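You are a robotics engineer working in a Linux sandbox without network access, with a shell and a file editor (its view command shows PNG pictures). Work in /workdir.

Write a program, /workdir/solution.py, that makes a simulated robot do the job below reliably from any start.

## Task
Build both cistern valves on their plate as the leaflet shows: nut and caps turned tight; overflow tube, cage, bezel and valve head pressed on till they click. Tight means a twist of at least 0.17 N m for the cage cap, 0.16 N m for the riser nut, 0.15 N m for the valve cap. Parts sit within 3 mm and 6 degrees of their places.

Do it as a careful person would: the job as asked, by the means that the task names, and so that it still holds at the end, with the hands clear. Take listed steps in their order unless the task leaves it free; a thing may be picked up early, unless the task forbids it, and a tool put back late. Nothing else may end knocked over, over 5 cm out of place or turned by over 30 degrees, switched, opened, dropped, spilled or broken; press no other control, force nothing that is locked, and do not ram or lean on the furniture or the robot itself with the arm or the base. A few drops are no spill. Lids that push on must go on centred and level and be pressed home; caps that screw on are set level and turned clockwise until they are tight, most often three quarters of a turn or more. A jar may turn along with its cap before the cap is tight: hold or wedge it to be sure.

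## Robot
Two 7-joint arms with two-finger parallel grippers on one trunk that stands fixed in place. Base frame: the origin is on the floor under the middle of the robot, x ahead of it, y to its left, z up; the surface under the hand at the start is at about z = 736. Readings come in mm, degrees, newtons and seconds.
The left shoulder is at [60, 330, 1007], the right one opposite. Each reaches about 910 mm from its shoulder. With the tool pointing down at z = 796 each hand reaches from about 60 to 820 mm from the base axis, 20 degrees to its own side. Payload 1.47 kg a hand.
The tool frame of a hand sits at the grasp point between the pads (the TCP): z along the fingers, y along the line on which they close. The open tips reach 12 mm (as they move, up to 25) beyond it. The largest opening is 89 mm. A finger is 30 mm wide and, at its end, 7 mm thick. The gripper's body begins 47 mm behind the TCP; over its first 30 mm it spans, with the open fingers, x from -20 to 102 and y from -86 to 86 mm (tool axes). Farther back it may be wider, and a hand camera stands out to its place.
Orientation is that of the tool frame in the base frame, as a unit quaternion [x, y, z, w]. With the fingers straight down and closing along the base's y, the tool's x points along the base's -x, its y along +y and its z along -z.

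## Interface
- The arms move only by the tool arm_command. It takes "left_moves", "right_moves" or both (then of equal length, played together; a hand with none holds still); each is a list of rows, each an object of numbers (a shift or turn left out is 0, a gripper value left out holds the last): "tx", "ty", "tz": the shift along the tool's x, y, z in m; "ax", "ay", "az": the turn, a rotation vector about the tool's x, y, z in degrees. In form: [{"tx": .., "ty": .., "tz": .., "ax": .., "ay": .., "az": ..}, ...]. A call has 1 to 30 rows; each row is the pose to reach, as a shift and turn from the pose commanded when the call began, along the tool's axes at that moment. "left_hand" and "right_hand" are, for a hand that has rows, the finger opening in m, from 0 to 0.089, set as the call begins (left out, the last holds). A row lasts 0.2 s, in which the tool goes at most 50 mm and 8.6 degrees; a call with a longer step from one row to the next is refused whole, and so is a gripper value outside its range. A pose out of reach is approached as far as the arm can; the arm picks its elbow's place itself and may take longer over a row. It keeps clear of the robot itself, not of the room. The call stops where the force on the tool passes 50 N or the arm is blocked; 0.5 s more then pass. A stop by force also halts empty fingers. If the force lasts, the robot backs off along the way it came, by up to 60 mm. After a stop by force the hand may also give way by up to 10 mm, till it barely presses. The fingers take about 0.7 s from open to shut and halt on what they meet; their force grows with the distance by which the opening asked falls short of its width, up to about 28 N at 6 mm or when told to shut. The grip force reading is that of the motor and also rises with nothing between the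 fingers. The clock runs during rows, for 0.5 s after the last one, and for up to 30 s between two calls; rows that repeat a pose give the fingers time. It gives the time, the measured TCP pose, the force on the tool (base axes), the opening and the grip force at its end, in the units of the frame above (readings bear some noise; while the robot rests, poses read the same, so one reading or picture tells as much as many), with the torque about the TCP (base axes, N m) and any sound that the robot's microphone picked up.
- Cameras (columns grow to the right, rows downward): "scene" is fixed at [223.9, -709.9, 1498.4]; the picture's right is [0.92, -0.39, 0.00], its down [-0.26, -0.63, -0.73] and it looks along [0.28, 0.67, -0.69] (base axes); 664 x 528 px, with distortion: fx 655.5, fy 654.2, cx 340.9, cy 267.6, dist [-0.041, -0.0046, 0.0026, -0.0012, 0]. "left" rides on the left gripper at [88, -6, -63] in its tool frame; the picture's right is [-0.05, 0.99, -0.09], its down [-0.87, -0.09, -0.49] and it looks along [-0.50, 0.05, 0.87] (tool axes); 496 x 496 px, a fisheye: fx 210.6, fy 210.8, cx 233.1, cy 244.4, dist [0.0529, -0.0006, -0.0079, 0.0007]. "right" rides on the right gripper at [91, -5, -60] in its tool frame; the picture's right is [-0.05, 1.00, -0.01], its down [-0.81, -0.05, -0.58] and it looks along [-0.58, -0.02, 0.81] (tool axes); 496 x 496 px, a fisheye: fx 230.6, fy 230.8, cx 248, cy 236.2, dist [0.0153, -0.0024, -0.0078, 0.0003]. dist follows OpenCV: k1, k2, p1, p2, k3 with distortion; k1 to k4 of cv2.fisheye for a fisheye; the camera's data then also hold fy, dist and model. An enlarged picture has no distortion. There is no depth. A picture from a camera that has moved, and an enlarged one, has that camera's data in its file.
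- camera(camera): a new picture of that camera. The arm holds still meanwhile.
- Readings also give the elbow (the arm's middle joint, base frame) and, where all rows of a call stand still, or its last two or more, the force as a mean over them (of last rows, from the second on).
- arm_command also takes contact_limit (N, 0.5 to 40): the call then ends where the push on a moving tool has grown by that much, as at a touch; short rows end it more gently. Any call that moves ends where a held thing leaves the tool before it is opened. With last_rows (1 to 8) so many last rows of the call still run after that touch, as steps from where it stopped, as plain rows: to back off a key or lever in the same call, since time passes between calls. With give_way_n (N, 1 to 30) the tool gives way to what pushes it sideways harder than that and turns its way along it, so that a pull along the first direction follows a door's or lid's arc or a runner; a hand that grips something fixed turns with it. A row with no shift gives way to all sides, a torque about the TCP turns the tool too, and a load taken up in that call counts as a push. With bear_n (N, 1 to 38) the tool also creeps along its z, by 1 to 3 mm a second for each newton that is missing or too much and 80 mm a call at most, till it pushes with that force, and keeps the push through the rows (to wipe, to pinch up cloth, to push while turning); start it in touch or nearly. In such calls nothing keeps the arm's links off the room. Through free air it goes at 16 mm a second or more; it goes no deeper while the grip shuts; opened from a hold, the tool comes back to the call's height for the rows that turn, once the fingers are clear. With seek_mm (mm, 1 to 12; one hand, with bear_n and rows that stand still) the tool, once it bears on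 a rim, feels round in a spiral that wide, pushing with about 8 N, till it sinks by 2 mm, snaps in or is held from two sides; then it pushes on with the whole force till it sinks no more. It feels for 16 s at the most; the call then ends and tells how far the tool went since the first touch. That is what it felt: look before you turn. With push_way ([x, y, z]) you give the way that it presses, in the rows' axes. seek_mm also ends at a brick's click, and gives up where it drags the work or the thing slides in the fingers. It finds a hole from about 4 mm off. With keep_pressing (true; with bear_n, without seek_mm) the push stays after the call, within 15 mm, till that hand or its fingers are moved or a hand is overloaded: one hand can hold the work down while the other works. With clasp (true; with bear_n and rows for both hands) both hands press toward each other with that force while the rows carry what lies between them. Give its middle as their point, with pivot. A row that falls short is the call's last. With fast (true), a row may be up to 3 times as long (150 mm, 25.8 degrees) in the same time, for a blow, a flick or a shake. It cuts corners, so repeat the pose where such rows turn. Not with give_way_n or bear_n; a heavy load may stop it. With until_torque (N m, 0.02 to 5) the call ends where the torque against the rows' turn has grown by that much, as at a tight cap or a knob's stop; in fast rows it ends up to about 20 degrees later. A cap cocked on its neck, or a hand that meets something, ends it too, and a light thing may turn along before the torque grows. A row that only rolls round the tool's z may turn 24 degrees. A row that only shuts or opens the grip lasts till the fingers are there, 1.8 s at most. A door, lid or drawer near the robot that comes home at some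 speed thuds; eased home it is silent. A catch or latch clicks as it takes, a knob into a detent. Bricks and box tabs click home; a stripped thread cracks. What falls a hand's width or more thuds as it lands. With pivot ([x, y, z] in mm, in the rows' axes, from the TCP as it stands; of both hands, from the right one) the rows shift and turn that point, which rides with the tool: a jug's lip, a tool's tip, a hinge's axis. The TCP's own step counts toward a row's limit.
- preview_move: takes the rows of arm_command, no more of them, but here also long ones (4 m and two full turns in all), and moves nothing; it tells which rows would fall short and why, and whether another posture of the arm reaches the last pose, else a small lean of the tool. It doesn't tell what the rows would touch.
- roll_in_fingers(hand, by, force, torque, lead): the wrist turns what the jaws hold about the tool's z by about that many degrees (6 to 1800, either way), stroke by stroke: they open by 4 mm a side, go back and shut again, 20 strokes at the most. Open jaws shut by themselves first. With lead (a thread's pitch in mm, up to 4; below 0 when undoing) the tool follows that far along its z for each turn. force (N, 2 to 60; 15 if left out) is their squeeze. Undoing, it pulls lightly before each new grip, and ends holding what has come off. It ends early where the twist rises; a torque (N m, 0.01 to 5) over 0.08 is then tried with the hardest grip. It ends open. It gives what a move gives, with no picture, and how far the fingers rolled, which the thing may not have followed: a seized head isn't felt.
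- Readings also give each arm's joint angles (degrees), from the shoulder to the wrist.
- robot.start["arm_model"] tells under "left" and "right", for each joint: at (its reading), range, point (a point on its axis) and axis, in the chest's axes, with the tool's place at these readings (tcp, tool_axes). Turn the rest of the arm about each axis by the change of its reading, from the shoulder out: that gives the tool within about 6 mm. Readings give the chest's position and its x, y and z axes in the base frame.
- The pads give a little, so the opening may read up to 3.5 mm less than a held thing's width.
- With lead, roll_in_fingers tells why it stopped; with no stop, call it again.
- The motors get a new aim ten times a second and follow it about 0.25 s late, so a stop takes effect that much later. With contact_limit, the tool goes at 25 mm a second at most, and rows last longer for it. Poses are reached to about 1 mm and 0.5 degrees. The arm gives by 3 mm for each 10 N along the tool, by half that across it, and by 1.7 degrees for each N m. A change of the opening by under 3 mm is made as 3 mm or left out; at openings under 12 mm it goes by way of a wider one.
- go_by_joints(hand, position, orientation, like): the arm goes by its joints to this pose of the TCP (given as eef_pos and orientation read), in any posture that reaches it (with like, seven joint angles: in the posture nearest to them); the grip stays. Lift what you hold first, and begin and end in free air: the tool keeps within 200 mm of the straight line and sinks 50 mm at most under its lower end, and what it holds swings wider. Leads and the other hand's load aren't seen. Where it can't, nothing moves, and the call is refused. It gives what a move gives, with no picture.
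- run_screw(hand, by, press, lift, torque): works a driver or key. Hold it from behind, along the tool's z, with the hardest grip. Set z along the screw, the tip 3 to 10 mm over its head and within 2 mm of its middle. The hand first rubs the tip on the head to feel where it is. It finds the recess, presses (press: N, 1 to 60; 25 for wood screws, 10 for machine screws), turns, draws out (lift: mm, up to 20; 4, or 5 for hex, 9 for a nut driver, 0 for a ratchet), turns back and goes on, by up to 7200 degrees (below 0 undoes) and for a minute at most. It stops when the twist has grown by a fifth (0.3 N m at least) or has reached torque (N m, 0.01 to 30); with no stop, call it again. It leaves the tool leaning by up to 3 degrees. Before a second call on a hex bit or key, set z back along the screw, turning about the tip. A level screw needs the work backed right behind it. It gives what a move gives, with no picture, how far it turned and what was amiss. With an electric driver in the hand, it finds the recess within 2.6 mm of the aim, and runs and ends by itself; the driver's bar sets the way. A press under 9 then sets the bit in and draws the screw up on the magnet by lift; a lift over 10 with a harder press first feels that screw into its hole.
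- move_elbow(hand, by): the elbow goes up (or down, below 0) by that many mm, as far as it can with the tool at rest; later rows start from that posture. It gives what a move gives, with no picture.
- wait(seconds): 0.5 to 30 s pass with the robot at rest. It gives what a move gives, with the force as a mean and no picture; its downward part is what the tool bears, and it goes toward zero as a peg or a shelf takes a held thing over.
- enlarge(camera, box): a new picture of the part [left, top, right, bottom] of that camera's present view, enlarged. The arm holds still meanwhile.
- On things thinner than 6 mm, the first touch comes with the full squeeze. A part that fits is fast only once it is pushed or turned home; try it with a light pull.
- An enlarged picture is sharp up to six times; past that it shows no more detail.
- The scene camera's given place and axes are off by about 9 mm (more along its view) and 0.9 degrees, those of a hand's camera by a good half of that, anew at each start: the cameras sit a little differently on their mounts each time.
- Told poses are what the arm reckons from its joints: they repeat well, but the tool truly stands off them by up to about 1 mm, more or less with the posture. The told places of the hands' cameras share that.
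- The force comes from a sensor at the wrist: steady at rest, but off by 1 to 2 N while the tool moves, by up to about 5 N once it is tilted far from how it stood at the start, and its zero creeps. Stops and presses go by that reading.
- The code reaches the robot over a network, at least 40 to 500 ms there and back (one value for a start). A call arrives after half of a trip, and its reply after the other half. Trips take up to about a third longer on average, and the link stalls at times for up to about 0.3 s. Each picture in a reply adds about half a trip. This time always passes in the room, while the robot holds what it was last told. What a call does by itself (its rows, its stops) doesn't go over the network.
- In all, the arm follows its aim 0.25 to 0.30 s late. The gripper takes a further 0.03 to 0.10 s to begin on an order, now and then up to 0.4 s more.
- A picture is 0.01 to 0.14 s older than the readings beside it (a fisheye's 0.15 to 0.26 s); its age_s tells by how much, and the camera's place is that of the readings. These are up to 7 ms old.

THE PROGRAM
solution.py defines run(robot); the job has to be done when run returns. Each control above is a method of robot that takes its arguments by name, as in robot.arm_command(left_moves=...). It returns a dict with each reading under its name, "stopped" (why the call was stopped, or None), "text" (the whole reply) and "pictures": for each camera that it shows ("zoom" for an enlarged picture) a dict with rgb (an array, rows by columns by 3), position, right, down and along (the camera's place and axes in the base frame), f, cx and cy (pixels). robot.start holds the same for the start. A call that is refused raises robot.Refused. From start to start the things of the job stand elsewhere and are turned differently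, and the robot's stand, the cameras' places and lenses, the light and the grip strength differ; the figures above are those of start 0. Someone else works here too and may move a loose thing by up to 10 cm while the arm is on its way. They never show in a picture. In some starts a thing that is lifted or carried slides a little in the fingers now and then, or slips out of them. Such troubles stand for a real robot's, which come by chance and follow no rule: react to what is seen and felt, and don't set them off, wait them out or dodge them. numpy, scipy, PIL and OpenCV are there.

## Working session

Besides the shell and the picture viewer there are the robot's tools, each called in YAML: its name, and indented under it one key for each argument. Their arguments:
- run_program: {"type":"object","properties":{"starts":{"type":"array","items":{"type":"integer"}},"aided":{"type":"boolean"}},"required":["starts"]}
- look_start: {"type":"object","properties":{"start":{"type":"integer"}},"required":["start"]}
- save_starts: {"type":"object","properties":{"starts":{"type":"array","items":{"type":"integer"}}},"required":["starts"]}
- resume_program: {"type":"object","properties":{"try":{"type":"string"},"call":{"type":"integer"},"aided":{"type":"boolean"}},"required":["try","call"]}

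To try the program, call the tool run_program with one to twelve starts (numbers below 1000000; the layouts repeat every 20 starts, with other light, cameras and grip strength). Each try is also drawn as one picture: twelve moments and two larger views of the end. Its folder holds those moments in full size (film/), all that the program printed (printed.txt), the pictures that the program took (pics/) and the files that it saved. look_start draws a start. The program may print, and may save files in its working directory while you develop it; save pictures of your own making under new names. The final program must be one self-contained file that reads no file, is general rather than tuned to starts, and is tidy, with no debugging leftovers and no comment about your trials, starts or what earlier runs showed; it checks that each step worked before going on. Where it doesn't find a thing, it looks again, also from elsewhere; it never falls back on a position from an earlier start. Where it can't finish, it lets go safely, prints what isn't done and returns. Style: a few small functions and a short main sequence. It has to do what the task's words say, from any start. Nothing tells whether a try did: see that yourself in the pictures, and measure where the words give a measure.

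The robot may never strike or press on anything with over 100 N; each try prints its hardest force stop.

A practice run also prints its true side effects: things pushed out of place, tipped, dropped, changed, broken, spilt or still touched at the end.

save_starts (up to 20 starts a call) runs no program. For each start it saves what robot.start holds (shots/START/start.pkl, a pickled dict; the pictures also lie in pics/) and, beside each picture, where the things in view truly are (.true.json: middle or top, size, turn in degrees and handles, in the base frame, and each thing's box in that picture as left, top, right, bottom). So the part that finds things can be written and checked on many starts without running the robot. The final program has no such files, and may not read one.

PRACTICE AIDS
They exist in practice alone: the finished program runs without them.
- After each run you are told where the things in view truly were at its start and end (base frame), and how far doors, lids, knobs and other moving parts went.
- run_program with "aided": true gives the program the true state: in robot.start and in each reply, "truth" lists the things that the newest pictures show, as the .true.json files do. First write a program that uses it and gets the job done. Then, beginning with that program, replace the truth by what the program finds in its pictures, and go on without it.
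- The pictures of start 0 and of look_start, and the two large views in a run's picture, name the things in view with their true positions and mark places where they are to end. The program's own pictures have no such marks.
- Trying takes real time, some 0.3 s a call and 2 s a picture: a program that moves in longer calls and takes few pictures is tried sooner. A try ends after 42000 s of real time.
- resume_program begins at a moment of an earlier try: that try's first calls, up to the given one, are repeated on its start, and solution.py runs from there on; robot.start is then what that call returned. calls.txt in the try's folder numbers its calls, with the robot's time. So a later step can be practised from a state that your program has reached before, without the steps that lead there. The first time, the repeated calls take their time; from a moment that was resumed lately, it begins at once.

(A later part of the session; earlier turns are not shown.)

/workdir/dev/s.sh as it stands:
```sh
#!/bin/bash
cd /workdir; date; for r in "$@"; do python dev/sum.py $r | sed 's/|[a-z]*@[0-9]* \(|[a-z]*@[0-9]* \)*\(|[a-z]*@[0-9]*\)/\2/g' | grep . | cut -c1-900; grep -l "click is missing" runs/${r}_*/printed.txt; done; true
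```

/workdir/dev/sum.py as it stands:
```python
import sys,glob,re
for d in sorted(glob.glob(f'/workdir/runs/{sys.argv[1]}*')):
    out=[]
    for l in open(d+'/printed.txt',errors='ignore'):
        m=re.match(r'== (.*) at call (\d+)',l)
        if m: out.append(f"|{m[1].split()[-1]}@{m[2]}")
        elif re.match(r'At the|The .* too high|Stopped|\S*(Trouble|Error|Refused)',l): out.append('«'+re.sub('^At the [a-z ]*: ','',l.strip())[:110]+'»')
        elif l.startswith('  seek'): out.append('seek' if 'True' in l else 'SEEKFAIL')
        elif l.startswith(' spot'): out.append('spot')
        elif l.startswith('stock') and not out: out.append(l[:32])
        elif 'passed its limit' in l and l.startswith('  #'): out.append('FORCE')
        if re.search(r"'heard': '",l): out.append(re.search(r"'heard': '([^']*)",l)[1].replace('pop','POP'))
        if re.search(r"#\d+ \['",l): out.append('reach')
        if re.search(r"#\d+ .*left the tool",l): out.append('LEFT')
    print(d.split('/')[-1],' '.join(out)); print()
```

```bash
cd /workdir && cat build.sh; cat src/2_vision.py; grep -n "print(" src/* | cut -c1-110
```

```text
#!/bin/bash
# build.sh [dev main file]
cd /workdir; cat src/[0-9]_*.py > solution.py
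if [ -n "$1" ]; then cat dev/hooks.py "$@" >> solution.py; fi
python -c "import runpy; runpy.run_path('/workdir/solution.py')" && wc -l solution.py


# ---------------------------------------------------------------- seeing

PIXEL = 0.6  # mm a pixel at which outlines are searched for


@dataclass(eq=False)
class View:
    """A pinhole picture, with the camera's place and what rides in front of it: the hand and its load."""
    image: np.ndarray
    eye: np.ndarray
    axes: np.ndarray
    focal: float
    centre: np.ndarray
    riders: list
    white: np.ndarray
    directions: np.ndarray = None

    def project(self, points):
        local = (points - self.eye) @ self.axes
        return local[..., :2] / local[..., 2:] * self.focal + self.centre

    def sample(self, image, points, outside=np.nan):
        return cv2.remap(image, self.project(points).astype("f"), None, cv2.INTER_LINEAR, borderValue=(outside,) * 3)

    def edge_map(self, near):
        """For each pixel, how clear an edge is and which way it runs (as a doubled angle)."""
        if self.directions is None:
            size = max(1, PIXEL * self.focal / ((near - self.eye) @ self.axes[:, 2]))
            image = cv2.GaussianBlur(self.image, (0, 0), 0.6 * size)
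            slope = (cv2.Sobel(image, -1, 1, 0) + 1j * cv2.Sobel(image, -1, 0, 1)) * np.float32(size / 8)
            square = np.nan_to_num((slope ** 2).sum(2) * (image.mean(2) + 25) ** -2)
            square /= abs(square) + 0.03 ** 2
            self.directions = cv2.GaussianBlur(np.dstack([square.real, square.imag]), (0, 0), size)
        return self.directions

    def shows(self, points, others=()):
        shown = (self.sample(self.image, points[None])[0, :, 0] >= 0) & ((points - self.eye) @ self.axes[:, 2] > 0)
        for thing in (*self.riders, *others):
            shown[shown] = ~thing.hides(points[shown], self.eye)
        return shown

    def outline(self, body, others=(), count=48):
        """The body's edge points that this view can show, their tangents and weights."""
        points, tangents, contour = body.outline(self.eye, count)
        shown = self.shows(points, others)
        return points[shown], tangents[shown], np.where(contour[shown], 1, 0.25)

    def edges(self, points, tangents, span):
        """The way across the outline at each point, how far off the nearest edge is, and how clear."""
        across = unit(np.cross(points - self.eye, tangents))
        step = max(span / 8, 0.6 * np.median((points - self.eye) @ self.axes[:, 2]) / self.focal)
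        offsets = np.arange(-9, 10) * step
        line = points[:, None] + offsets[:, None] * across[:, None]
        values = sum(self.sample(self.image, line + k * tangents[:, None]) for k in (-0.6, 0, 0.6)) / 3
        change = np.nan_to_num(norm(values[:, 2:] - values[:, :-2]) / (values.mean((1, 2))[:, None] + 25))
        a, b, c = change[:, :-2], change[:, 1:-1], change[:, 2:]
        peaks = b * (b >= np.maximum(a, c))
        best = np.arange(len(points)), (peaks * np.exp(-(offsets[2:-2] / span) ** 2)).argmax(1)
        fine = np.clip(0.5 * (c - a) / (2 * b - a - c + 1e-9), -1, 1)
        return across, offsets[2:-2][best[1]] + step * fine[best], np.minimum(peaks[best] / 0.08, 1) ** 2

    def tint(self, points):
        red, green, blue = np.log(np.median(np.nan_to_num(self.sample(self.image, points[None])[0]), 0) + 8)
        return np.array([red - green, blue - green])

    def off_colour(self, body, others=()):
        """How far the picture's colour is from the body's, in multiples of the usual spread."""
        points, tint = body.skin[self.shows(body.skin, (body, *others))], np.array(TINTS.get(body.name, (0.05, -0.05)))
        return norm(self.tint(points) - self.white - tint) / (0.08 + 0.25 * norm(tint)) if len(points) else 0


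def mosaic(views, level):
    """Joins pictures taken from one place into one that looks straight down."""
    eye = views[0].eye
    xs, ys = np.arange(360, -190, -PIXEL), np.arange(330, -330, -PIXEL)
    points = (grid(xs, ys, [level - eye[2]]) + eye).reshape(len(xs), len(ys), 3)
    inset = np.minimum(np.arange(496), np.arange(496)[::-1])
    feather = np.clip(np.minimum.outer(inset, inset) - 1, 0, 25).astype("f")
    image = total = 0
    for view in views:
        weight = view.sample(feather, points, 0)[..., None]
        image, total = image + weight * view.sample(view.image, points, 0), total + weight
    return View(image / np.where(total > 0, total, np.nan), eye, frame(-UP, heading(-90)), (eye[2] - level) / PIXEL,
                np.array([ys[0], xs[0]]) / PIXEL, views[0].riders, views[0].white)


def scan(body, views, shifts, others=()):
    """For each of the body's shifted places, how well the edges there run along its outline."""
    scores, total = np.zeros(len(shifts)), 10
    for view in views:
        points, tangents, weights = view.outline(body, others, 24)
        if len(points):
            way = (unit(view.project(points + tangents) - view.project(points)) @ [1, 1j]) ** 2
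            found = view.sample(view.edge_map(body.middle), points + shifts[:, None], 0)
            scores -= (found[..., 0] * way.real + found[..., 1] * way.imag) @ weights
            total += weights.sum()
    return scores / total


def search(body, views, shifts):
    """The best of the shifted places: (score, body)."""
    scores = scan(body, views, shifts)
    return scores.max(), body.moved(shifts[scores.argmax()])


def fit(body, views, shift, tilt=0, others=()):
    """Draws the outline onto the edges; gives the share of it that then lies on edges, and the body.

    Shift (to the picture's right, ahead, up) and tilt say how far off the first guess may be.
    """
    ways = np.kron(np.eye(2), frame(UP, views[0].axes[:, 0]))
    trust = ways / (np.array([*shift, tilt, tilt, tilt]) + 1e-3) ** 2 @ ways.T
    change, match = np.zeros(6), 0
    for span in (2, 1.4, 1, 0.7, 0.5, 0.5):
        matrix, vector, match, total = trust.copy(), -trust @ change, 0, 10
        for view in views:
            points, tangents, weights = view.outline(body, others)
            if len(points):
                across, offsets, clear = view.edges(points, tangents, span)
                slopes = np.c_[across, np.radians(np.cross(points - body.middle, across))]
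                match, total = match + weights @ (clear * np.exp(-(offsets / 0.5) ** 2)), total + weights.sum()
                weights = 4 * weights * clear / (1 + (3 * offsets / span) ** 2) ** 2
                matrix += slopes.T * weights @ slopes
                vector += slopes.T @ (weights * offsets)
        step = np.linalg.solve(matrix, vector)
        change, match = change + step, match / total
        axis = turn(step[3:6]) @ body.axis
        body = replace(body, foot=body.middle + step[:3] - axis * body.height / 2, axis=axis)
    return match, body


def locate(body, views, shifts, shift, tilt, others=()):
    """Fits the body where it is expected and at the likeliest of the shifted places: (match, body)."""
    scores, fits = scan(body, views, shifts, others), []
    for _ in range(5):
        best = shifts[scores.argmax()]
        scores[norm(shifts - best) < 1.3] = -1
        fits.append(fit(body.moved(best), views, shift, tilt, others))
    near, far = fit(body, views, shift, tilt, others), max(fits, key=first)
    return far if far[0] > near[0] + 0.05 else near


def around(reach, rise=0, step=1.0):
    """Shifts to all sides, and up and down."""
    ways = [step * np.arange(-(limit // step), limit // step + 1) for limit in (reach, reach, rise)]
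    return grid(*ways)


def first(pair):
    return pair[0]
src/5_work.py:84:    print('  resid',abs(np.vstack(rows)@found-np.concatenate(sides)).max())
src/6_hands.py:123:    print('  measure',body.name,arm.name,'%.2f col %.1f'%(match,views[0].off_colour(seen)),
src/6_hands.py:135:        print('  close',body.name,'%.1f %.1f'%(width,arm.hand.width-width))
src/6_hands.py:159:        print('  TOUCH',body.name,arm.name,'%.2f'%rise[2],'table %.2f'%(seen.foot[2]-bench.
src/6_hands.py:191:    print('  LOAD',seen.name,arm.name,'%.2f'%match,(seen.foot-arm.load.foot)@frame(UP,view.
src/7_fit.py:35:    print('  measure',post.name,arm.name,'%.2f'%match,(seen.foot-post.foot)@frame(UP,views[0].
src/7_fit.py:59:    print(' put_on',step.name,arm.load.foot-home.foot,'low',low,'rise %.1f'%rise)
src/7_fit.py:74:    print(' after %.2f col %.1f'%(match,view.off_colour(seen, bench.stack(home))),seen.foot-ho
src/7_fit.py:117:    print(' steady',match,seen.foot-head.foot,arm.reply[arm.name+'_joint angles'])
src/7_fit.py:175:        print(' %.0f:%.2f(%.0f,%.0f)'%(done,felt[3],norm(felt[:2]),felt[2]),end='')
src/7_fit.py:176:    print()
src/7_fit.py:183:    print(' strokes',arm.name,arm.attitude(last),stroke)
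src/8_main.py:32:        print(f"A click is missing at the {step.name}.")
src/8_main.py:87:            print(f"The {step.name} sits too high.")
src/8_main.py:92:            print(f"At the {step.name}: {trouble}.")
src/8_main.py:103:        print(f"Stopped: {trouble}. Not fitted:", ", ".join(s.name for s in LEAFLET if s.nam
```

run_program:
  starts: [66,71,65,67,68,69,70,72,74,76,77,79]
  aided: true

```text
start 66: the program ran to its end; ended at 2403 s after 1712 calls; force stops 0; side effects: none; picture: runs/080_start66/film.png
truly, at the start (base frame, mm): outlet seal middle [649.0, 81.0, 752.0], turned 80.0 degrees; half flush float middle [339.0, 467.0, 756.0], turned -56.0 degrees; float spacer middle [433.0, -241.0, 752.0], turned 44.0 degrees; full flush float middle [468.0, 250.0, 752.0], turned -99.0 degrees; ring button middle [498.0, 327.0, 755.0], turned 92.0 degrees; centre button middle [375.0, 168.0, 757.0], turned 9.0 degrees; cone washer middle [517.0, -160.0, 747.0], turned -20.0 degrees; grit filter middle [355.0, -12.0, 754.0], turned -117.0 degrees; riser pipe middle [458.0, 81.0, 791.0], turned 164.0 degrees; float stop middle [646.0, -14.0, 750.0], turned -160.0 degrees; fill float middle [502.0, -306.0, 765.0], turned -179.0 degrees; diaphragm middle [565.0, 469.0, 751.0], turned 113.0 degrees; overflow tube middle [357.0, 254.0, 761.0], turned -160.0 degrees; valve cage middle [842.0, 350.0, 779.0], turned -24.0 degrees; cage cap middle [355.0, 360.0, 756.0], turned -159.0 degrees; button bezel middle [674.0, 174.0, 758.0], turned 44.0 degrees
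truly, at the end (base frame, mm): outlet seal middle [551.0, 140.0, 771.0], turned 60.0 degrees; half flush float middle [551.0, 140.0, 812.0], turned -131.0 degrees; float spacer middle [551.0, 140.0, 834.0], turned 103.0 degrees; full flush float middle [551.0, 140.0, 853.0], turned 141.0 degrees; ring button middle [551.0, 140.0, 920.0], turned 83.0 degrees; centre button middle [551.0, 140.0, 922.0], turned 25.0 degrees; cone washer middle [550.0, 7.0, 778.0], turned 7.0 degrees; grit filter middle [549.0, 6.0, 814.0], turned -88.0 degrees; riser pipe middle [549.0, 7.0, 830.0], turned 111.0 degrees; float stop middle [549.0, 6.0, 798.0], turned -132.0 degrees; fill float middle [549.0, 6.0, 826.0], turned -74.0 degrees; diaphragm middle [549.0, 6.0, 893.0], turned 51.0 degrees; overflow tube middle [551.0, 140.0, 823.0], turned 30.0 degrees; valve cage middle [551.0, 140.0, 827.0], turned -98.0 degrees; cage cap middle [551.0, 140.0, 891.0], turned 15.0 degrees; button bezel middle [551.0, 140.0, 909.0], turned 61.0 degrees

start 71: the program ran to its end; ended at 2685 s after 1781 calls; force stops 0; side effects: none; picture: runs/080_start71/film.png
truly, at the start (base frame, mm): outlet seal middle [624.0, -248.0, 743.0], turned 52.0 degrees; half flush float middle [734.0, -292.0, 747.0], turned -180.0 degrees; float spacer middle [481.0, -298.0, 743.0], turned 149.0 degrees; full flush float middle [721.0, 165.0, 742.0], turned -80.0 degrees; ring button middle [484.0, 307.0, 746.0], turned 101.0 degrees; centre button middle [693.0, 300.0, 747.0], turned -57.0 degrees; cone washer middle [516.0, -39.0, 738.0], turned 32.0 degrees; grit filter middle [700.0, -51.0, 745.0], turned 26.0 degrees; riser pipe middle [741.0, -115.0, 780.0], turned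 -112.0 degrees; float stop middle [435.0, -379.0, 741.0], turned -82.0 degrees; fill float middle [416.0, -446.0, 754.0], turned 95.0 degrees; diaphragm middle [812.0, 395.0, 742.0], turned 98.0 degrees; overflow tube middle [505.0, 31.0, 751.0], turned 131.0 degrees; valve cage middle [889.0, 180.0, 768.0], turned -78.0 degrees; cage cap middle [567.0, 233.0, 746.0], turned -138.0 degrees; button bezel middle [527.0, -96.0, 748.0], turned -168.0 degrees
truly, at the end (base frame, mm): outlet seal middle [638.0, -28.0, 760.0], turned 6.0 degrees; half flush float middle [637.0, -28.0, 799.0], turned 172.0 degrees; float spacer middle [637.0, -28.0, 821.0], turned 164.0 degrees; full flush float middle [637.0, -28.0, 838.0], turned -109.0 degrees; ring button middle [637.0, -27.0, 903.0], turned 57.0 degrees; centre button middle [637.0, -28.0, 904.0], turned 167.0 degrees; cone washer middle [623.0, -155.0, 767.0], turned -12.0 degrees; grit filter middle [623.0, -154.0, 801.0], turned 42.0 degrees; riser pipe middle [623.0, -155.0, 817.0], turned -137.0 degrees; float stop middle [623.0, -155.0, 786.0], turned -127.0 degrees; fill float middle [623.0, -155.0, 813.0], turned -149.0 degrees; diaphragm middle [622.0, -155.0, 877.0], turned -19.0 degrees; overflow tube middle [638.0, -28.0, 810.0], turned 128.0 degrees; valve cage middle [637.0, -28.0, 813.0], turned -82.0 degrees; cage cap middle [637.0, -28.0, 875.0], turned 178.0 degrees; button bezel middle [637.0, -28.0, 892.0], turned 56.0 degrees

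start 65: the program ran to its end; ended at 2155 s after 1662 calls; force stops 0; side effects: none; picture: runs/080_start65/film.png
truly, at the start (base frame, mm): outlet seal middle [533.0, 129.0, 752.0], turned -153.0 degrees; half flush float middle [397.0, 85.0, 756.0], turned 148.0 degrees; float spacer middle [541.0, 370.0, 752.0], turned -80.0 degrees; full flush float middle [375.0, -247.0, 752.0], turned 143.0 degrees; ring button middle [492.0, 261.0, 755.0], turned 78.0 degrees; centre button middle [732.0, 258.0, 757.0], turned 27.0 degrees; cone washer middle [336.0, -113.0, 747.0], turned 177.0 degrees; grit filter middle [641.0, -75.0, 754.0], turned 11.0 degrees; riser pipe middle [378.0, 0.0, 791.0], turned 64.0 degrees; float stop middle [394.0, -303.0, 750.0], turned 3.0 degrees; fill float middle [459.0, -252.0, 765.0], turned -107.0 degrees; diaphragm middle [368.0, -520.0, 751.0], turned -155.0 degrees; overflow tube middle [644.0, -188.0, 761.0], turned -21.0 degrees; valve cage middle [611.0, 259.0, 779.0], turned 96.0 degrees; cage cap middle [617.0, -454.0, 756.0], turned 152.0 degrees; button bezel middle [341.0, 240.0, 758.0], turned 8.0 degrees
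truly, at the end (base frame, mm): outlet seal middle [514.0, -3.0, 771.0], turned -80.0 degrees; half flush float middle [514.0, -3.0, 812.0], turned 118.0 degrees; float spacer middle [513.0, -3.0, 835.0], turned -111.0 degrees; full flush float middle [513.0, -3.0, 853.0], turned 172.0 degrees; ring button middle [514.0, -3.0, 921.0], turned 48.0 degrees; centre button middle [514.0, -3.0, 923.0], turned -136.0 degrees; cone washer middle [508.0, -138.0, 778.0], turned -169.0 degrees; grit filter middle [508.0, -137.0, 814.0], turned -20.0 degrees; riser pipe middle [508.0, -138.0, 831.0], turned 64.0 degrees; float stop middle [509.0, -138.0, 798.0], turned -54.0 degrees; fill float middle [508.0, -137.0, 827.0], turned 13.0 degrees; diaphragm middle [507.0, -138.0, 894.0], turned -95.0 degrees; overflow tube middle [514.0, -3.0, 824.0], turned 126.0 degrees; valve cage middle [514.0, -3.0, 827.0], turned 0.0 degrees; cage cap middle [514.0, -3.0, 891.0], turned -44.0 degrees; button bezel middle [514.0, -3.0, 910.0], turned -4.0 degrees

start 67: the program ran to its end; ended at 3154 s after 1785 calls; force stops 0; side effects: none; picture: runs/080_start67/film.png
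truly, at the start (base frame, mm): outlet seal middle [395.0, 400.0, 740.0], turned 55.0 degrees; half flush float middle [360.0, 116.0, 744.0], turned 1.0 degrees; float spacer middle [348.0, -565.0, 740.0], turned 172.0 degrees; full flush float middle [641.0, 251.0, 740.0], turned 135.0 degrees; ring button middle [426.0, 212.0, 743.0], turned -61.0 degrees; centre button middle [326.0, 224.0, 745.0], turned -158.0 degrees; cone washer middle [632.0, -124.0, 735.0], turned 83.0 degrees; grit filter middle [438.0, -74.0, 742.0], turned 109.0 degrees; riser pipe middle [586.0, -201.0, 779.0], turned -1.0 degrees; float stop middle [320.0, -141.0, 738.0], turned -40.0 degrees; fill float middle [376.0, -243.0, 752.0], turned 51.0 degrees; diaphragm middle [548.0, -477.0, 739.0], turned -166.0 degrees; overflow tube middle [719.0, 49.0, 749.0], turned 118.0 degrees; valve cage middle [756.0, 207.0, 766.0], turned -64.0 degrees; cage cap middle [550.0, -296.0, 744.0], turned -137.0 degrees; button bezel middle [433.0, 7.0, 747.0], turned 86.0 degrees
truly, at the end (base frame, mm): outlet seal middle [510.0, -20.0, 759.0], turned 10.0 degrees; half flush float middle [510.0, -20.0, 800.0], turned 1.0 degrees; full flush float middle [511.0, -20.0, 842.0], turned -50.0 degrees; ring button middle [511.0, -21.0, 910.0], turned -77.0 degrees; centre button middle [510.0, -21.0, 912.0], turned -171.0 degrees; cone washer middle [496.0, -155.0, 766.0], turned 60.0 degrees; grit filter middle [497.0, -155.0, 802.0], turned 94.0 degrees; riser pipe middle [496.0, -155.0, 819.0], turned 15.0 degrees; float stop middle [497.0, -156.0, 786.0], turned -98.0 degrees; fill float middle [496.0, -155.0, 815.0], turned 7.0 degrees; diaphragm middle [496.0, -156.0, 882.0], turned -125.0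 degrees; overflow tube middle [510.0, -20.0, 812.0], turned 76.0 degrees; valve cage middle [510.0, -21.0, 815.0], turned -11.0 degrees; cage cap middle [510.0, -21.0, 880.0], turned -111.0 degrees; button bezel middle [510.0, -21.0, 899.0], turned -45.0 degrees; riser nut middle [497.0, -156.0, 766.0], turned -34.0 degrees

start 68: the program ran to its end; ended at 2928 s after 1723 calls; force stops 0; side effects: none; picture: runs/080_start68/film.png
truly, at the start (base frame, mm): outlet seal middle [616.0, 459.0, 748.0], turned 127.0 degrees; half flush float middle [390.0, 365.0, 752.0], turned 165.0 degrees; float spacer middle [477.0, -144.0, 748.0], turned -40.0 degrees; full flush float middle [725.0, -257.0, 748.0], turned -131.0 degrees; ring button middle [500.0, -201.0, 751.0], turned 85.0 degrees; centre button middle [422.0, -22.0, 753.0], turned 160.0 degrees; cone washer middle [366.0, 208.0, 743.0], turned 41.0 degrees; grit filter middle [442.0, 113.0, 750.0], turned -53.0 degrees; riser pipe middle [644.0, -83.0, 787.0], turned -3.0 degrees; float stop middle [340.0, 506.0, 746.0], turned -143.0 degrees; fill float middle [654.0, -159.0, 760.0], turned -154.0 degrees; diaphragm middle [635.0, 127.0, 747.0], turned -98.0 degrees; overflow tube middle [687.0, 67.0, 757.0], turned -143.0 degrees; valve cage middle [741.0, 412.0, 774.0], turned -28.0 degrees; cage cap middle [420.0, -282.0, 751.0], turned -85.0 degrees; button bezel middle [722.0, 106.0, 754.0], turned -160.0 degrees
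truly, at the end (base frame, mm): outlet seal middle [543.0, 145.0, 766.0], turned 12.0 degrees; half flush float middle [543.0, 145.0, 807.0], turned 134.0 degrees; float spacer middle [542.0, 144.0, 830.0], turned 5.0 degrees; full flush float middle [543.0, 144.0, 848.0], turned -56.0 degrees; ring button middle [542.0, 145.0, 916.0], turned 101.0 degrees; centre button middle [542.0, 144.0, 917.0], turned 173.0 degrees; cone washer middle [543.0, 10.0, 774.0], turned 54.0 degrees; grit filter middle [543.0, 10.0, 810.0], turned -83.0 degrees; riser pipe middle [543.0, 10.0, 826.0], turned -50.0 degrees; float stop middle [543.0, 10.0, 793.0], turned 157.0 degrees; fill float middle [543.0, 10.0, 822.0], turned -79.0 degrees; diaphragm middle [542.0, 10.0, 889.0], turned -128.0 degrees; overflow tube middle [543.0, 145.0, 819.0], turned -167.0 degrees; valve cage middle [542.0, 144.0, 822.0], turned -114.0 degrees; cage cap middle [542.0, 144.0, 886.0], turned -105.0 degrees; button bezel middle [542.0, 144.0, 904.0], turned -25.0 degrees

start 69: the program ran to its end; ended at 2400 s after 1658 calls; force stops 0; side effects: none; picture: runs/080_start69/film.png
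truly, at the start (base frame, mm): outlet seal middle [397.0, 26.0, 754.0], turned -98.0 degrees; half flush float middle [420.0, -207.0, 758.0], turned 87.0 degrees; float spacer middle [585.0, 111.0, 754.0], turned -86.0 degrees; full flush float middle [275.0, 458.0, 754.0], turned 107.0 degrees; ring button middle [621.0, -9.0, 757.0], turned 128.0 degrees; centre button middle [287.0, 311.0, 758.0], turned 120.0 degrees; cone washer middle [503.0, -106.0, 749.0], turned -44.0 degrees; grit filter middle [370.0, 246.0, 756.0], turned 58.0 degrees; riser pipe middle [445.0, -310.0, 790.0], turned 45.0 degrees; float stop middle [362.0, -301.0, 752.0], turned 54.0 degrees; fill float middle [583.0, -444.0, 765.0], turned 115.0 degrees; diaphragm middle [301.0, -47.0, 753.0], turned -157.0 degrees; overflow tube middle [517.0, 385.0, 762.0], turned 147.0 degrees; valve cage middle [615.0, 542.0, 778.0], turned 100.0 degrees; cage cap middle [484.0, 286.0, 757.0], turned 171.0 degrees; button bezel middle [379.0, 124.0, 760.0], turned -73.0 degrees
truly, at the end (base frame, mm): outlet seal middle [482.0, 113.0, 771.0], turned -66.0 degrees; half flush float middle [482.0, 113.0, 810.0], turned 116.0 degrees; float spacer middle [482.0, 113.0, 831.0], turned -116.0 degrees; full flush float middle [482.0, 113.0, 848.0], turned 46.0 degrees; ring button middle [482.0, 112.0, 911.0], turned 129.0 degrees; centre button middle [482.0, 112.0, 913.0], turned 92.0 degrees; cone washer middle [496.0, -12.0, 778.0], turned 17.0 degrees; grit filter middle [495.0, -13.0, 812.0], turned 43.0 degrees; riser pipe middle [495.0, -13.0, 827.0], turned 78.0 degrees; float stop middle [495.0, -13.0, 796.0], turned 84.0 degrees; fill float middle [495.0, -12.0, 823.0], turned -155.0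 degrees; diaphragm middle [495.0, -13.0, 886.0], turned -112.0 degrees; overflow tube middle [482.0, 113.0, 821.0], turned 50.0 degrees; valve cage middle [482.0, 113.0, 823.0], turned 88.0 degrees; cage cap middle [482.0, 113.0, 884.0], turned 40.0 degrees; button bezel middle [482.0, 113.0, 901.0], turned 78.0 degrees

start 70: the program ran to its end; ended at 1641 s after 1087 calls; force stops 0; side effects: outlet cage is still touched; picture: runs/080_start70/film.png
truly, at the start (base frame, mm): outlet seal middle [563.0, 167.0, 742.0], turned 16.0 degrees; half flush float middle [370.0, -270.0, 746.0], turned -14.0 degrees; float spacer middle [404.0, 110.0, 742.0], turned -101.0 degrees; full flush float middle [354.0, -52.0, 742.0], turned -44.0 degrees; ring button middle [300.0, -243.0, 745.0], turned -81.0 degrees; centre button middle [248.0, -513.0, 747.0], turned 99.0 degrees; cone washer middle [427.0, 31.0, 738.0], turned -43.0 degrees; grit filter middle [523.0, -202.0, 744.0], turned -166.0 degrees; riser pipe middle [248.0, -281.0, 778.0], turned -99.0 degrees; float stop middle [318.0, 106.0, 740.0], turned -136.0 degrees; fill float middle [268.0, -386.0, 754.0], turned 114.0 degrees; diaphragm middle [561.0, -481.0, 741.0], turned -126.0 degrees; overflow tube middle [376.0, 282.0, 750.0], turned 138.0 degrees; valve cage middle [709.0, 197.0, 766.0], turned 41.0 degrees; cage cap middle [607.0, -36.0, 746.0], turned 145.0 degrees; button bezel middle [324.0, -139.0, 748.0], turned -134.0 degrees
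truly, at the end (base frame, mm): outlet seal middle [470.0, -62.0, 759.0], turned -91.0 degrees; half flush float middle [470.0, -62.0, 797.0], turned 16.0 degrees; float spacer middle [470.0, -62.0, 817.0], turned -116.0 degrees; full flush float middle [470.0, -62.0, 834.0], turned -44.0 degrees; ring button middle [300.0, -243.0, 745.0], turned -81.0 degrees; centre button middle [248.0, -513.0, 747.0], turned 99.0 degrees; cone washer middle [459.0, -185.0, 766.0], turned -4.0 degrees; grit filter middle [458.0, -185.0, 799.0], turned -173.0 degrees; riser pipe middle [458.0, -185.0, 814.0], turned -99.0 degrees; float stop middle [458.0, -185.0, 784.0], turned -152.0 degrees; fill float middle [458.0, -184.0, 810.0], turned -141.0 degrees; diaphragm middle [561.0, -481.0, 741.0], turned -126.0 degrees; overflow tube middle [470.0, -62.0, 807.0], turned 30.0 degrees; valve cage middle [390.0, 98.0, 963.0], turned -42.0 degrees; cage cap middle [607.0, -36.0, 746.0], turned 145.0 degrees; button bezel middle [324.0, -139.0, 748.0], turned -134.0 degrees

start 72: the program ran to its end; ended at 2057 s after 1527 calls; force stops 0; side effects: none; picture: runs/080_start72/film.png
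truly, at the start (base frame, mm): outlet seal middle [634.0, 477.0, 749.0], turned -86.0 degrees; half flush float middle [628.0, -197.0, 753.0], turned -120.0 degrees; float spacer middle [289.0, 360.0, 749.0], turned 113.0 degrees; full flush float middle [661.0, -356.0, 749.0], turned -156.0 degrees; ring button middle [413.0, 517.0, 752.0], turned -15.0 degrees; centre button middle [436.0, 387.0, 753.0], turned -49.0 degrees; cone washer middle [388.0, -163.0, 744.0], turned 155.0 degrees; grit filter middle [523.0, -306.0, 751.0], turned 47.0 degrees; riser pipe middle [325.0, -23.0, 785.0], turned 18.0 degrees; float stop middle [315.0, -190.0, 747.0], turned -161.0 degrees; fill float middle [502.0, 330.0, 760.0], turned -168.0 degrees; diaphragm middle [310.0, 22.0, 748.0], turned 179.0 degrees; overflow tube middle [295.0, 492.0, 757.0], turned 127.0 degrees; valve cage middle [605.0, 340.0, 799.0], turned -89.0 degrees; cage cap middle [737.0, -214.0, 752.0], turned -20.0 degrees; button bezel middle [351.0, -291.0, 755.0], turned 166.0 degrees
truly, at the end (base frame, mm): outlet seal middle [469.0, 85.0, 766.0], turned -131.0 degrees; half flush float middle [469.0, 84.0, 804.0], turned -29.0 degrees; float spacer middle [469.0, 85.0, 825.0], turned 38.0 degrees; full flush float middle [469.0, 84.0, 842.0], turned -112.0 degrees; ring button middle [469.0, 84.0, 905.0], turned -16.0 degrees; centre button middle [469.0, 84.0, 906.0], turned -93.0 degrees; cone washer middle [481.0, -39.0, 773.0], turned 173.0 degrees; grit filter middle [480.0, -40.0, 806.0], turned 78.0 degrees; riser pipe middle [481.0, -40.0, 821.0], turned -7.0 degrees; float stop middle [481.0, -40.0, 791.0], turned 172.0 degrees; fill float middle [481.0, -40.0, 818.0], turned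 -154.0 degrees; diaphragm middle [481.0, -40.0, 879.0], turned -166.0 degrees; overflow tube middle [469.0, 85.0, 815.0], turned 164.0 degrees; valve cage middle [469.0, 84.0, 818.0], turned -135.0 degrees; cage cap middle [469.0, 84.0, 877.0], turned 37.0 degrees; button bezel middle [469.0, 84.0, 894.0], turned -74.0 degrees

start 74: the program ran to its end; ended at 2128 s after 1618 calls; force stops 0; side effects: none; picture: runs/080_start74/film.png
truly, at the start (base frame, mm): outlet seal middle [602.0, -147.0, 756.0], turned 71.0 degrees; half flush float middle [595.0, 196.0, 760.0], turned 45.0 degrees; float spacer middle [420.0, -262.0, 756.0], turned -125.0 degrees; full flush float middle [318.0, -292.0, 756.0], turned -40.0 degrees; ring button middle [340.0, -110.0, 759.0], turned -8.0 degrees; centre button middle [551.0, -267.0, 761.0], turned 164.0 degrees; cone washer middle [441.0, -98.0, 752.0], turned 80.0 degrees; grit filter middle [288.0, -457.0, 758.0], turned -88.0 degrees; riser pipe middle [617.0, -345.0, 793.0], turned -54.0 degrees; float stop middle [503.0, 65.0, 754.0], turned 92.0 degrees; fill float middle [309.0, -361.0, 768.0], turned 166.0 degrees; diaphragm middle [511.0, 243.0, 755.0], turned 114.0 degrees; overflow tube middle [442.0, 260.0, 764.0], turned 180.0 degrees; valve cage middle [512.0, 429.0, 781.0], turned 24.0 degrees; cage cap middle [360.0, 337.0, 760.0], turned 123.0 degrees; button bezel middle [408.0, -561.0, 762.0], turned -133.0 degrees
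truly, at the end (base frame, mm): outlet seal middle [519.0, -40.0, 773.0], turned 103.0 degrees; half flush float middle [520.0, -40.0, 812.0], turned 15.0 degrees; float spacer middle [520.0, -39.0, 832.0], turned -170.0 degrees; full flush float middle [520.0, -39.0, 849.0], turned -85.0 degrees; ring button middle [520.0, -40.0, 912.0], turned -7.0 degrees; centre button middle [520.0, -41.0, 913.0], turned -97.0 degrees; cone washer middle [509.0, -163.0, 780.0], turned 79.0 degrees; riser pipe middle [509.0, -163.0, 829.0], turned -41.0 degrees; float stop middle [509.0, -164.0, 798.0], turned 32.0 degrees; fill float middle [509.0, -164.0, 825.0], turned -59.0 degrees; diaphragm middle [510.0, -163.0, 886.0], turned 85.0 degrees; overflow tube middle [519.0, -40.0, 822.0], turned 43.0 degrees; valve cage middle [519.0, -40.0, 825.0], turned 119.0 degrees; cage cap middle [519.0, -40.0, 885.0], turned 142.0 degrees; button bezel middle [519.0, -40.0, 901.0], turned -73.0 degrees; riser nut middle [509.0, -164.0, 780.0], turned -97.0 degrees

start 76: the program ran to its end; ended at 2588 s after 1609 calls; force stops 0; side effects: none; picture: runs/080_start76/film.png
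truly, at the start (base frame, mm): outlet seal middle [450.0, -374.0, 747.0], turned -167.0 degrees; half flush float middle [461.0, -79.0, 751.0], turned -86.0 degrees; float spacer middle [575.0, -367.0, 747.0], turned 110.0 degrees; full flush float middle [430.0, -267.0, 747.0], turned 47.0 degrees; ring button middle [435.0, 138.0, 750.0], turned 47.0 degrees; centre button middle [550.0, -498.0, 752.0], turned -42.0 degrees; cone washer middle [720.0, -257.0, 741.0], turned 89.0 degrees; grit filter middle [455.0, 45.0, 749.0], turned -131.0 degrees; riser pipe middle [369.0, -208.0, 786.0], turned -118.0 degrees; float stop middle [644.0, -270.0, 745.0], turned -119.0 degrees; fill float middle [687.0, -68.0, 759.0], turned -148.0 degrees; diaphragm middle [475.0, 225.0, 746.0], turned -31.0 degrees; overflow tube middle [855.0, 237.0, 755.0], turned -34.0 degrees; valve cage middle [710.0, 194.0, 773.0], turned 88.0 degrees; cage cap middle [468.0, 371.0, 750.0], turned 28.0 degrees; button bezel middle [551.0, 248.0, 753.0], turned 105.0 degrees
truly, at the end (base frame, mm): outlet seal middle [570.0, -32.0, 765.0], turned -106.0 degrees; half flush float middle [570.0, -31.0, 807.0], turned -41.0 degrees; float spacer middle [570.0, -31.0, 830.0], turned 140.0 degrees; full flush float middle [570.0, -31.0, 848.0], turned 92.0 degrees; ring button middle [570.0, -31.0, 917.0], turned 47.0 degrees; centre button middle [570.0, -31.0, 919.0], turned 66.0 degrees; cone washer middle [557.0, -165.0, 773.0], turned -61.0 degrees; grit filter middle [558.0, -166.0, 809.0], turned -130.0 degrees; riser pipe middle [556.0, -166.0, 826.0], turned -118.0 degrees; float stop middle [556.0, -166.0, 793.0], turned -49.0 degrees; fill float middle [557.0, -166.0, 822.0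], turned -74.0 degrees; diaphragm middle [556.0, -165.0, 889.0], turned -34.0 degrees; overflow tube middle [570.0, -32.0, 819.0], turned 5.0 degrees; valve cage middle [570.0, -31.0, 822.0], turned 34.0 degrees; cage cap middle [570.0, -31.0, 887.0], turned 91.0 degrees; button bezel middle [570.0, -31.0, 905.0], turned 48.0 degrees

start 77: the program ran to its end; ended at 2245 s after 1639 calls; force stops 0; side effects: none; picture: runs/080_start77/film.png
truly, at the start (base frame, mm): outlet seal middle [506.0, 224.0, 759.0], turned -142.0 degrees; half flush float middle [403.0, -168.0, 763.0], turned 96.0 degrees; float spacer middle [325.0, 458.0, 759.0], turned 171.0 degrees; full flush float middle [404.0, 96.0, 759.0], turned 57.0 degrees; ring button middle [427.0, -49.0, 762.0], turned -150.0 degrees; centre button middle [683.0, 386.0, 764.0], turned 21.0 degrees; cone washer middle [538.0, -133.0, 754.0], turned 175.0 degrees; grit filter middle [516.0, -243.0, 761.0], turned 165.0 degrees; riser pipe middle [452.0, -259.0, 799.0], turned 37.0 degrees; float stop middle [610.0, -103.0, 757.0], turned 71.0 degrees; fill float middle [618.0, 68.0, 771.0], turned 131.0 degrees; diaphragm middle [460.0, -147.0, 758.0], turned -81.0 degrees; overflow tube middle [629.0, 321.0, 767.0], turned 115.0 degrees; valve cage middle [509.0, 373.0, 786.0], turned -152.0 degrees; cage cap middle [327.0, 325.0, 763.0], turned 127.0 degrees; button bezel middle [677.0, -214.0, 765.0], turned -66.0 degrees
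truly, at the end (base frame, mm): outlet seal middle [523.0, 115.0, 778.0], turned -82.0 degrees; half flush float middle [523.0, 115.0, 819.0], turned 111.0 degrees; float spacer middle [523.0, 114.0, 842.0], turned 111.0 degrees; full flush float middle [523.0, 115.0, 861.0], turned -78.0 degrees; ring button middle [522.0, 114.0, 929.0], turned -1.0 degrees; centre button middle [522.0, 114.0, 931.0], turned -9.0 degrees; cone washer middle [522.0, -21.0, 785.0], turned -150.0 degrees; grit filter middle [521.0, -21.0, 822.0], turned -165.0 degrees; riser pipe middle [521.0, -21.0, 838.0], turned 43.0 degrees; float stop middle [522.0, -22.0, 805.0], turned 142.0 degrees; fill float middle [522.0, -21.0, 834.0], turned 100.0 degrees; diaphragm middle [521.0, -21.0, 902.0], turned -50.0 degrees; overflow tube middle [523.0, 115.0, 831.0], turned -101.0 degrees; valve cage middle [523.0, 114.0, 834.0], turned 38.0 degrees; cage cap middle [523.0, 114.0, 899.0], turned 125.0 degrees; button bezel middle [523.0, 114.0, 918.0], turned 22.0 degrees

start 79: the program ran to its end; ended at 2719 s after 1751 calls; force stops 0; side effects: none; picture: runs/080_start79/film.png
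truly, at the start (base frame, mm): outlet seal middle [519.0, -384.0, 756.0], turned 39.0 degrees; half flush float middle [410.0, 368.0, 760.0], turned -173.0 degrees; float spacer middle [587.0, -293.0, 756.0], turned 140.0 degrees; full flush float middle [311.0, 397.0, 756.0], turned -23.0 degrees; ring button middle [417.0, -150.0, 759.0], turned 87.0 degrees; centre button middle [327.0, -159.0, 760.0], turned 0.0 degrees; cone washer middle [403.0, 69.0, 752.0], turned 158.0 degrees; grit filter middle [566.0, 48.0, 758.0], turned 110.0 degrees; riser pipe middle [557.0, 113.0, 791.0], turned -151.0 degrees; float stop middle [327.0, 143.0, 754.0], turned 4.0 degrees; fill float middle [356.0, -38.0, 767.0], turned 137.0 degrees; diaphragm middle [393.0, 470.0, 755.0], turned 66.0 degrees; overflow tube middle [474.0, 229.0, 768.0], turned 103.0 degrees; valve cage middle [291.0, 533.0, 780.0], turned -157.0 degrees; cage cap middle [610.0, 358.0, 759.0], turned 164.0 degrees; button bezel middle [645.0, -175.0, 762.0], turned -41.0 degrees
truly, at the end (base frame, mm): outlet seal middle [481.0, 132.0, 773.0], turned 81.0 degrees; half flush float middle [481.0, 133.0, 810.0], turned 143.0 degrees; float spacer middle [481.0, 133.0, 830.0], turned -175.0 degrees; full flush float middle [481.0, 132.0, 846.0], turned -69.0 degrees; ring button middle [481.0, 133.0, 907.0], turned 102.0 degrees; centre button middle [481.0, 133.0, 908.0], turned 12.0 degrees; cone washer middle [490.0, 13.0, 779.0], turned 132.0 degrees; grit filter middle [490.0, 13.0, 812.0], turned 155.0 degrees; riser pipe middle [490.0, 13.0, 826.0], turned -138.0 degrees; float stop middle [490.0, 13.0, 797.0], turned 5.0 degrees; fill float middle [490.0, 13.0, 823.0], turned 154.0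 degrees; diaphragm middle [491.0, 13.0, 882.0], turned 7.0 degrees; overflow tube middle [481.0, 132.0, 820.0], turned -55.0 degrees; valve cage middle [481.0, 133.0, 823.0], turned -76.0 degrees; cage cap middle [481.0, 133.0, 881.0], turned -134.0 degrees; button bezel middle [481.0, 133.0, 897.0], turned -88.0 degrees
```

```bash
cd /workdir && dev/s.sh 080
```

```text
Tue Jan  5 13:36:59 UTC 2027
080_start65 stock 19 level 739.1 scale 1.076 |seal@195 LEFT |tube@310 spot snap |cage@990 spot snap |head@1065 snap |bezel@1296 POP snap LEFT snap |end@1660
080_start66 stock 19 level 739.2 scale 1.072 |seal@196 LEFT |tube@319 spot snap |nut@493 «the riser nut is not where it was.» reach |cage@980 spot spot snap |head@1085 snap |cap@1132 POP «a snap fit came loose.» snap |bezel@1353 snap |cap@1406 LEFT «the right arm was stopped on its way.» |end@1710
080_start67 stock 19 level 739.0 scale 1.086 |washer@129 LEFT |seal@188 LEFT |tube@285 spot snap |nut@452 reach |float@849 thud LEFT «the left arm was stopped on its way.» seek |cage@976 spot spot snap LEFT LEFT |head@1102 snap |cap@1148 thud LEFT «the right arm was stopped on its way.» POP «a snap fit came loose.» snap |bezel@1422 snap |end@1783
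080_start68 stock 19 level 739.2 scale 1.070 |washer@125 LEFT |seal@210 LEFT «the outlet seal did not come along.» LEFT |tube@351 spot snap |stop@894 «the float stop is not where it was.» |cage@1046 spot spot snap LEFT |head@1168 snap |bezel@1417 snap |end@1721
080_start69 stock 19 level 740.0 scale 1.003 |seal@188 LEFT |filter@250 seek |tube@302 spot seek snap |cage@904 spot snap LEFT |head@1007 snap |cap@1056 POP «a snap fit came loose.» snap |diaphragm@1254 «the diaphragm is not where it was.» |bezel@1325 snap |cap@1378 LEFT |end@1656
080_start70 stock 19 level 740.2 scale 0.980 |seal@195 LEFT |filter@251 seek |tube@317 spot seek snap |cage@1026 spot spot reach reach «the right arm did not get into free air.» spot reach «the right arm did not get into free air.» spot reach reach «the right arm did not get into free air.» spot reach reach «the right arm did not get into free air.» spot reach reach «the right arm did not get into free air.» spot reach reach «the right arm did not get into free air.» spot reach reach «the right arm did not get into free air.» «<run_path>.Trouble: the valve cage could not be fitted» spot reach reach «<run_path>.Trouble: the right arm did not get into free air»
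080_start71 stock 19 level 739.8 scale 1.022 |seal@192 LEFT |tube@289 spot snap |float@421 LEFT «the right arm was stopped on its way.» «the half flush float is not where it was.» |float@844 thud LEFT «the left arm was stopped on its way.» |cage@974 spot spot snap |head@1075 snap |diaphragm@1271 spot |bezel@1336 seek POP snap LEFT snap |cap@1439 spot |button@1660 LEFT «the left arm was stopped on its way.» |end@1777
080_start72 stock 19 level 740.1 scale 0.995 |washer@128 LEFT |seal@193 LEFT |filter@246 seek |tube@308 spot snap |float@812 seek |cage@905 snap |head@959 snap |bezel@1197 snap |end@1524
080_start74 stock 19 level 740.1 scale 0.991 |tube@298 spot LEFT snap |cage@938 spot snap |head@1014 snap |cap@1065 LEFT «the left arm was stopped on its way.» |bezel@1276 snap |end@1616
080_start76 stock 19 level 739.0 scale 1.086 |washer@124 LEFT |seal@199 LEFT LEFT |tube@305 spot spot snap |float@454 seek |cage@946 spot snap LEFT |head@1062 snap |bezel@1284 snap |cap@1341 spot |end@1607
080_start77 stock 19 level 739.1 scale 1.081 |filter@246 seek |tube@308 spot spot snap |cage@1004 spot snap |head@1079 snap |bezel@1298 snap LEFT |end@1637
080_start79 stock 19 level 740.4 scale 0.962 |washer@128 LEFT LEFT |seal@202 LEFT |tube@304 spot snap |cage@963 «the left arm did not get where it should.» spot spot snap LEFT LEFT |head@1109 snap |cap@1156 POP «a snap fit came loose.» snap |bezel@1398 snap |cap@1456 LEFT LEFT |end@1749
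```

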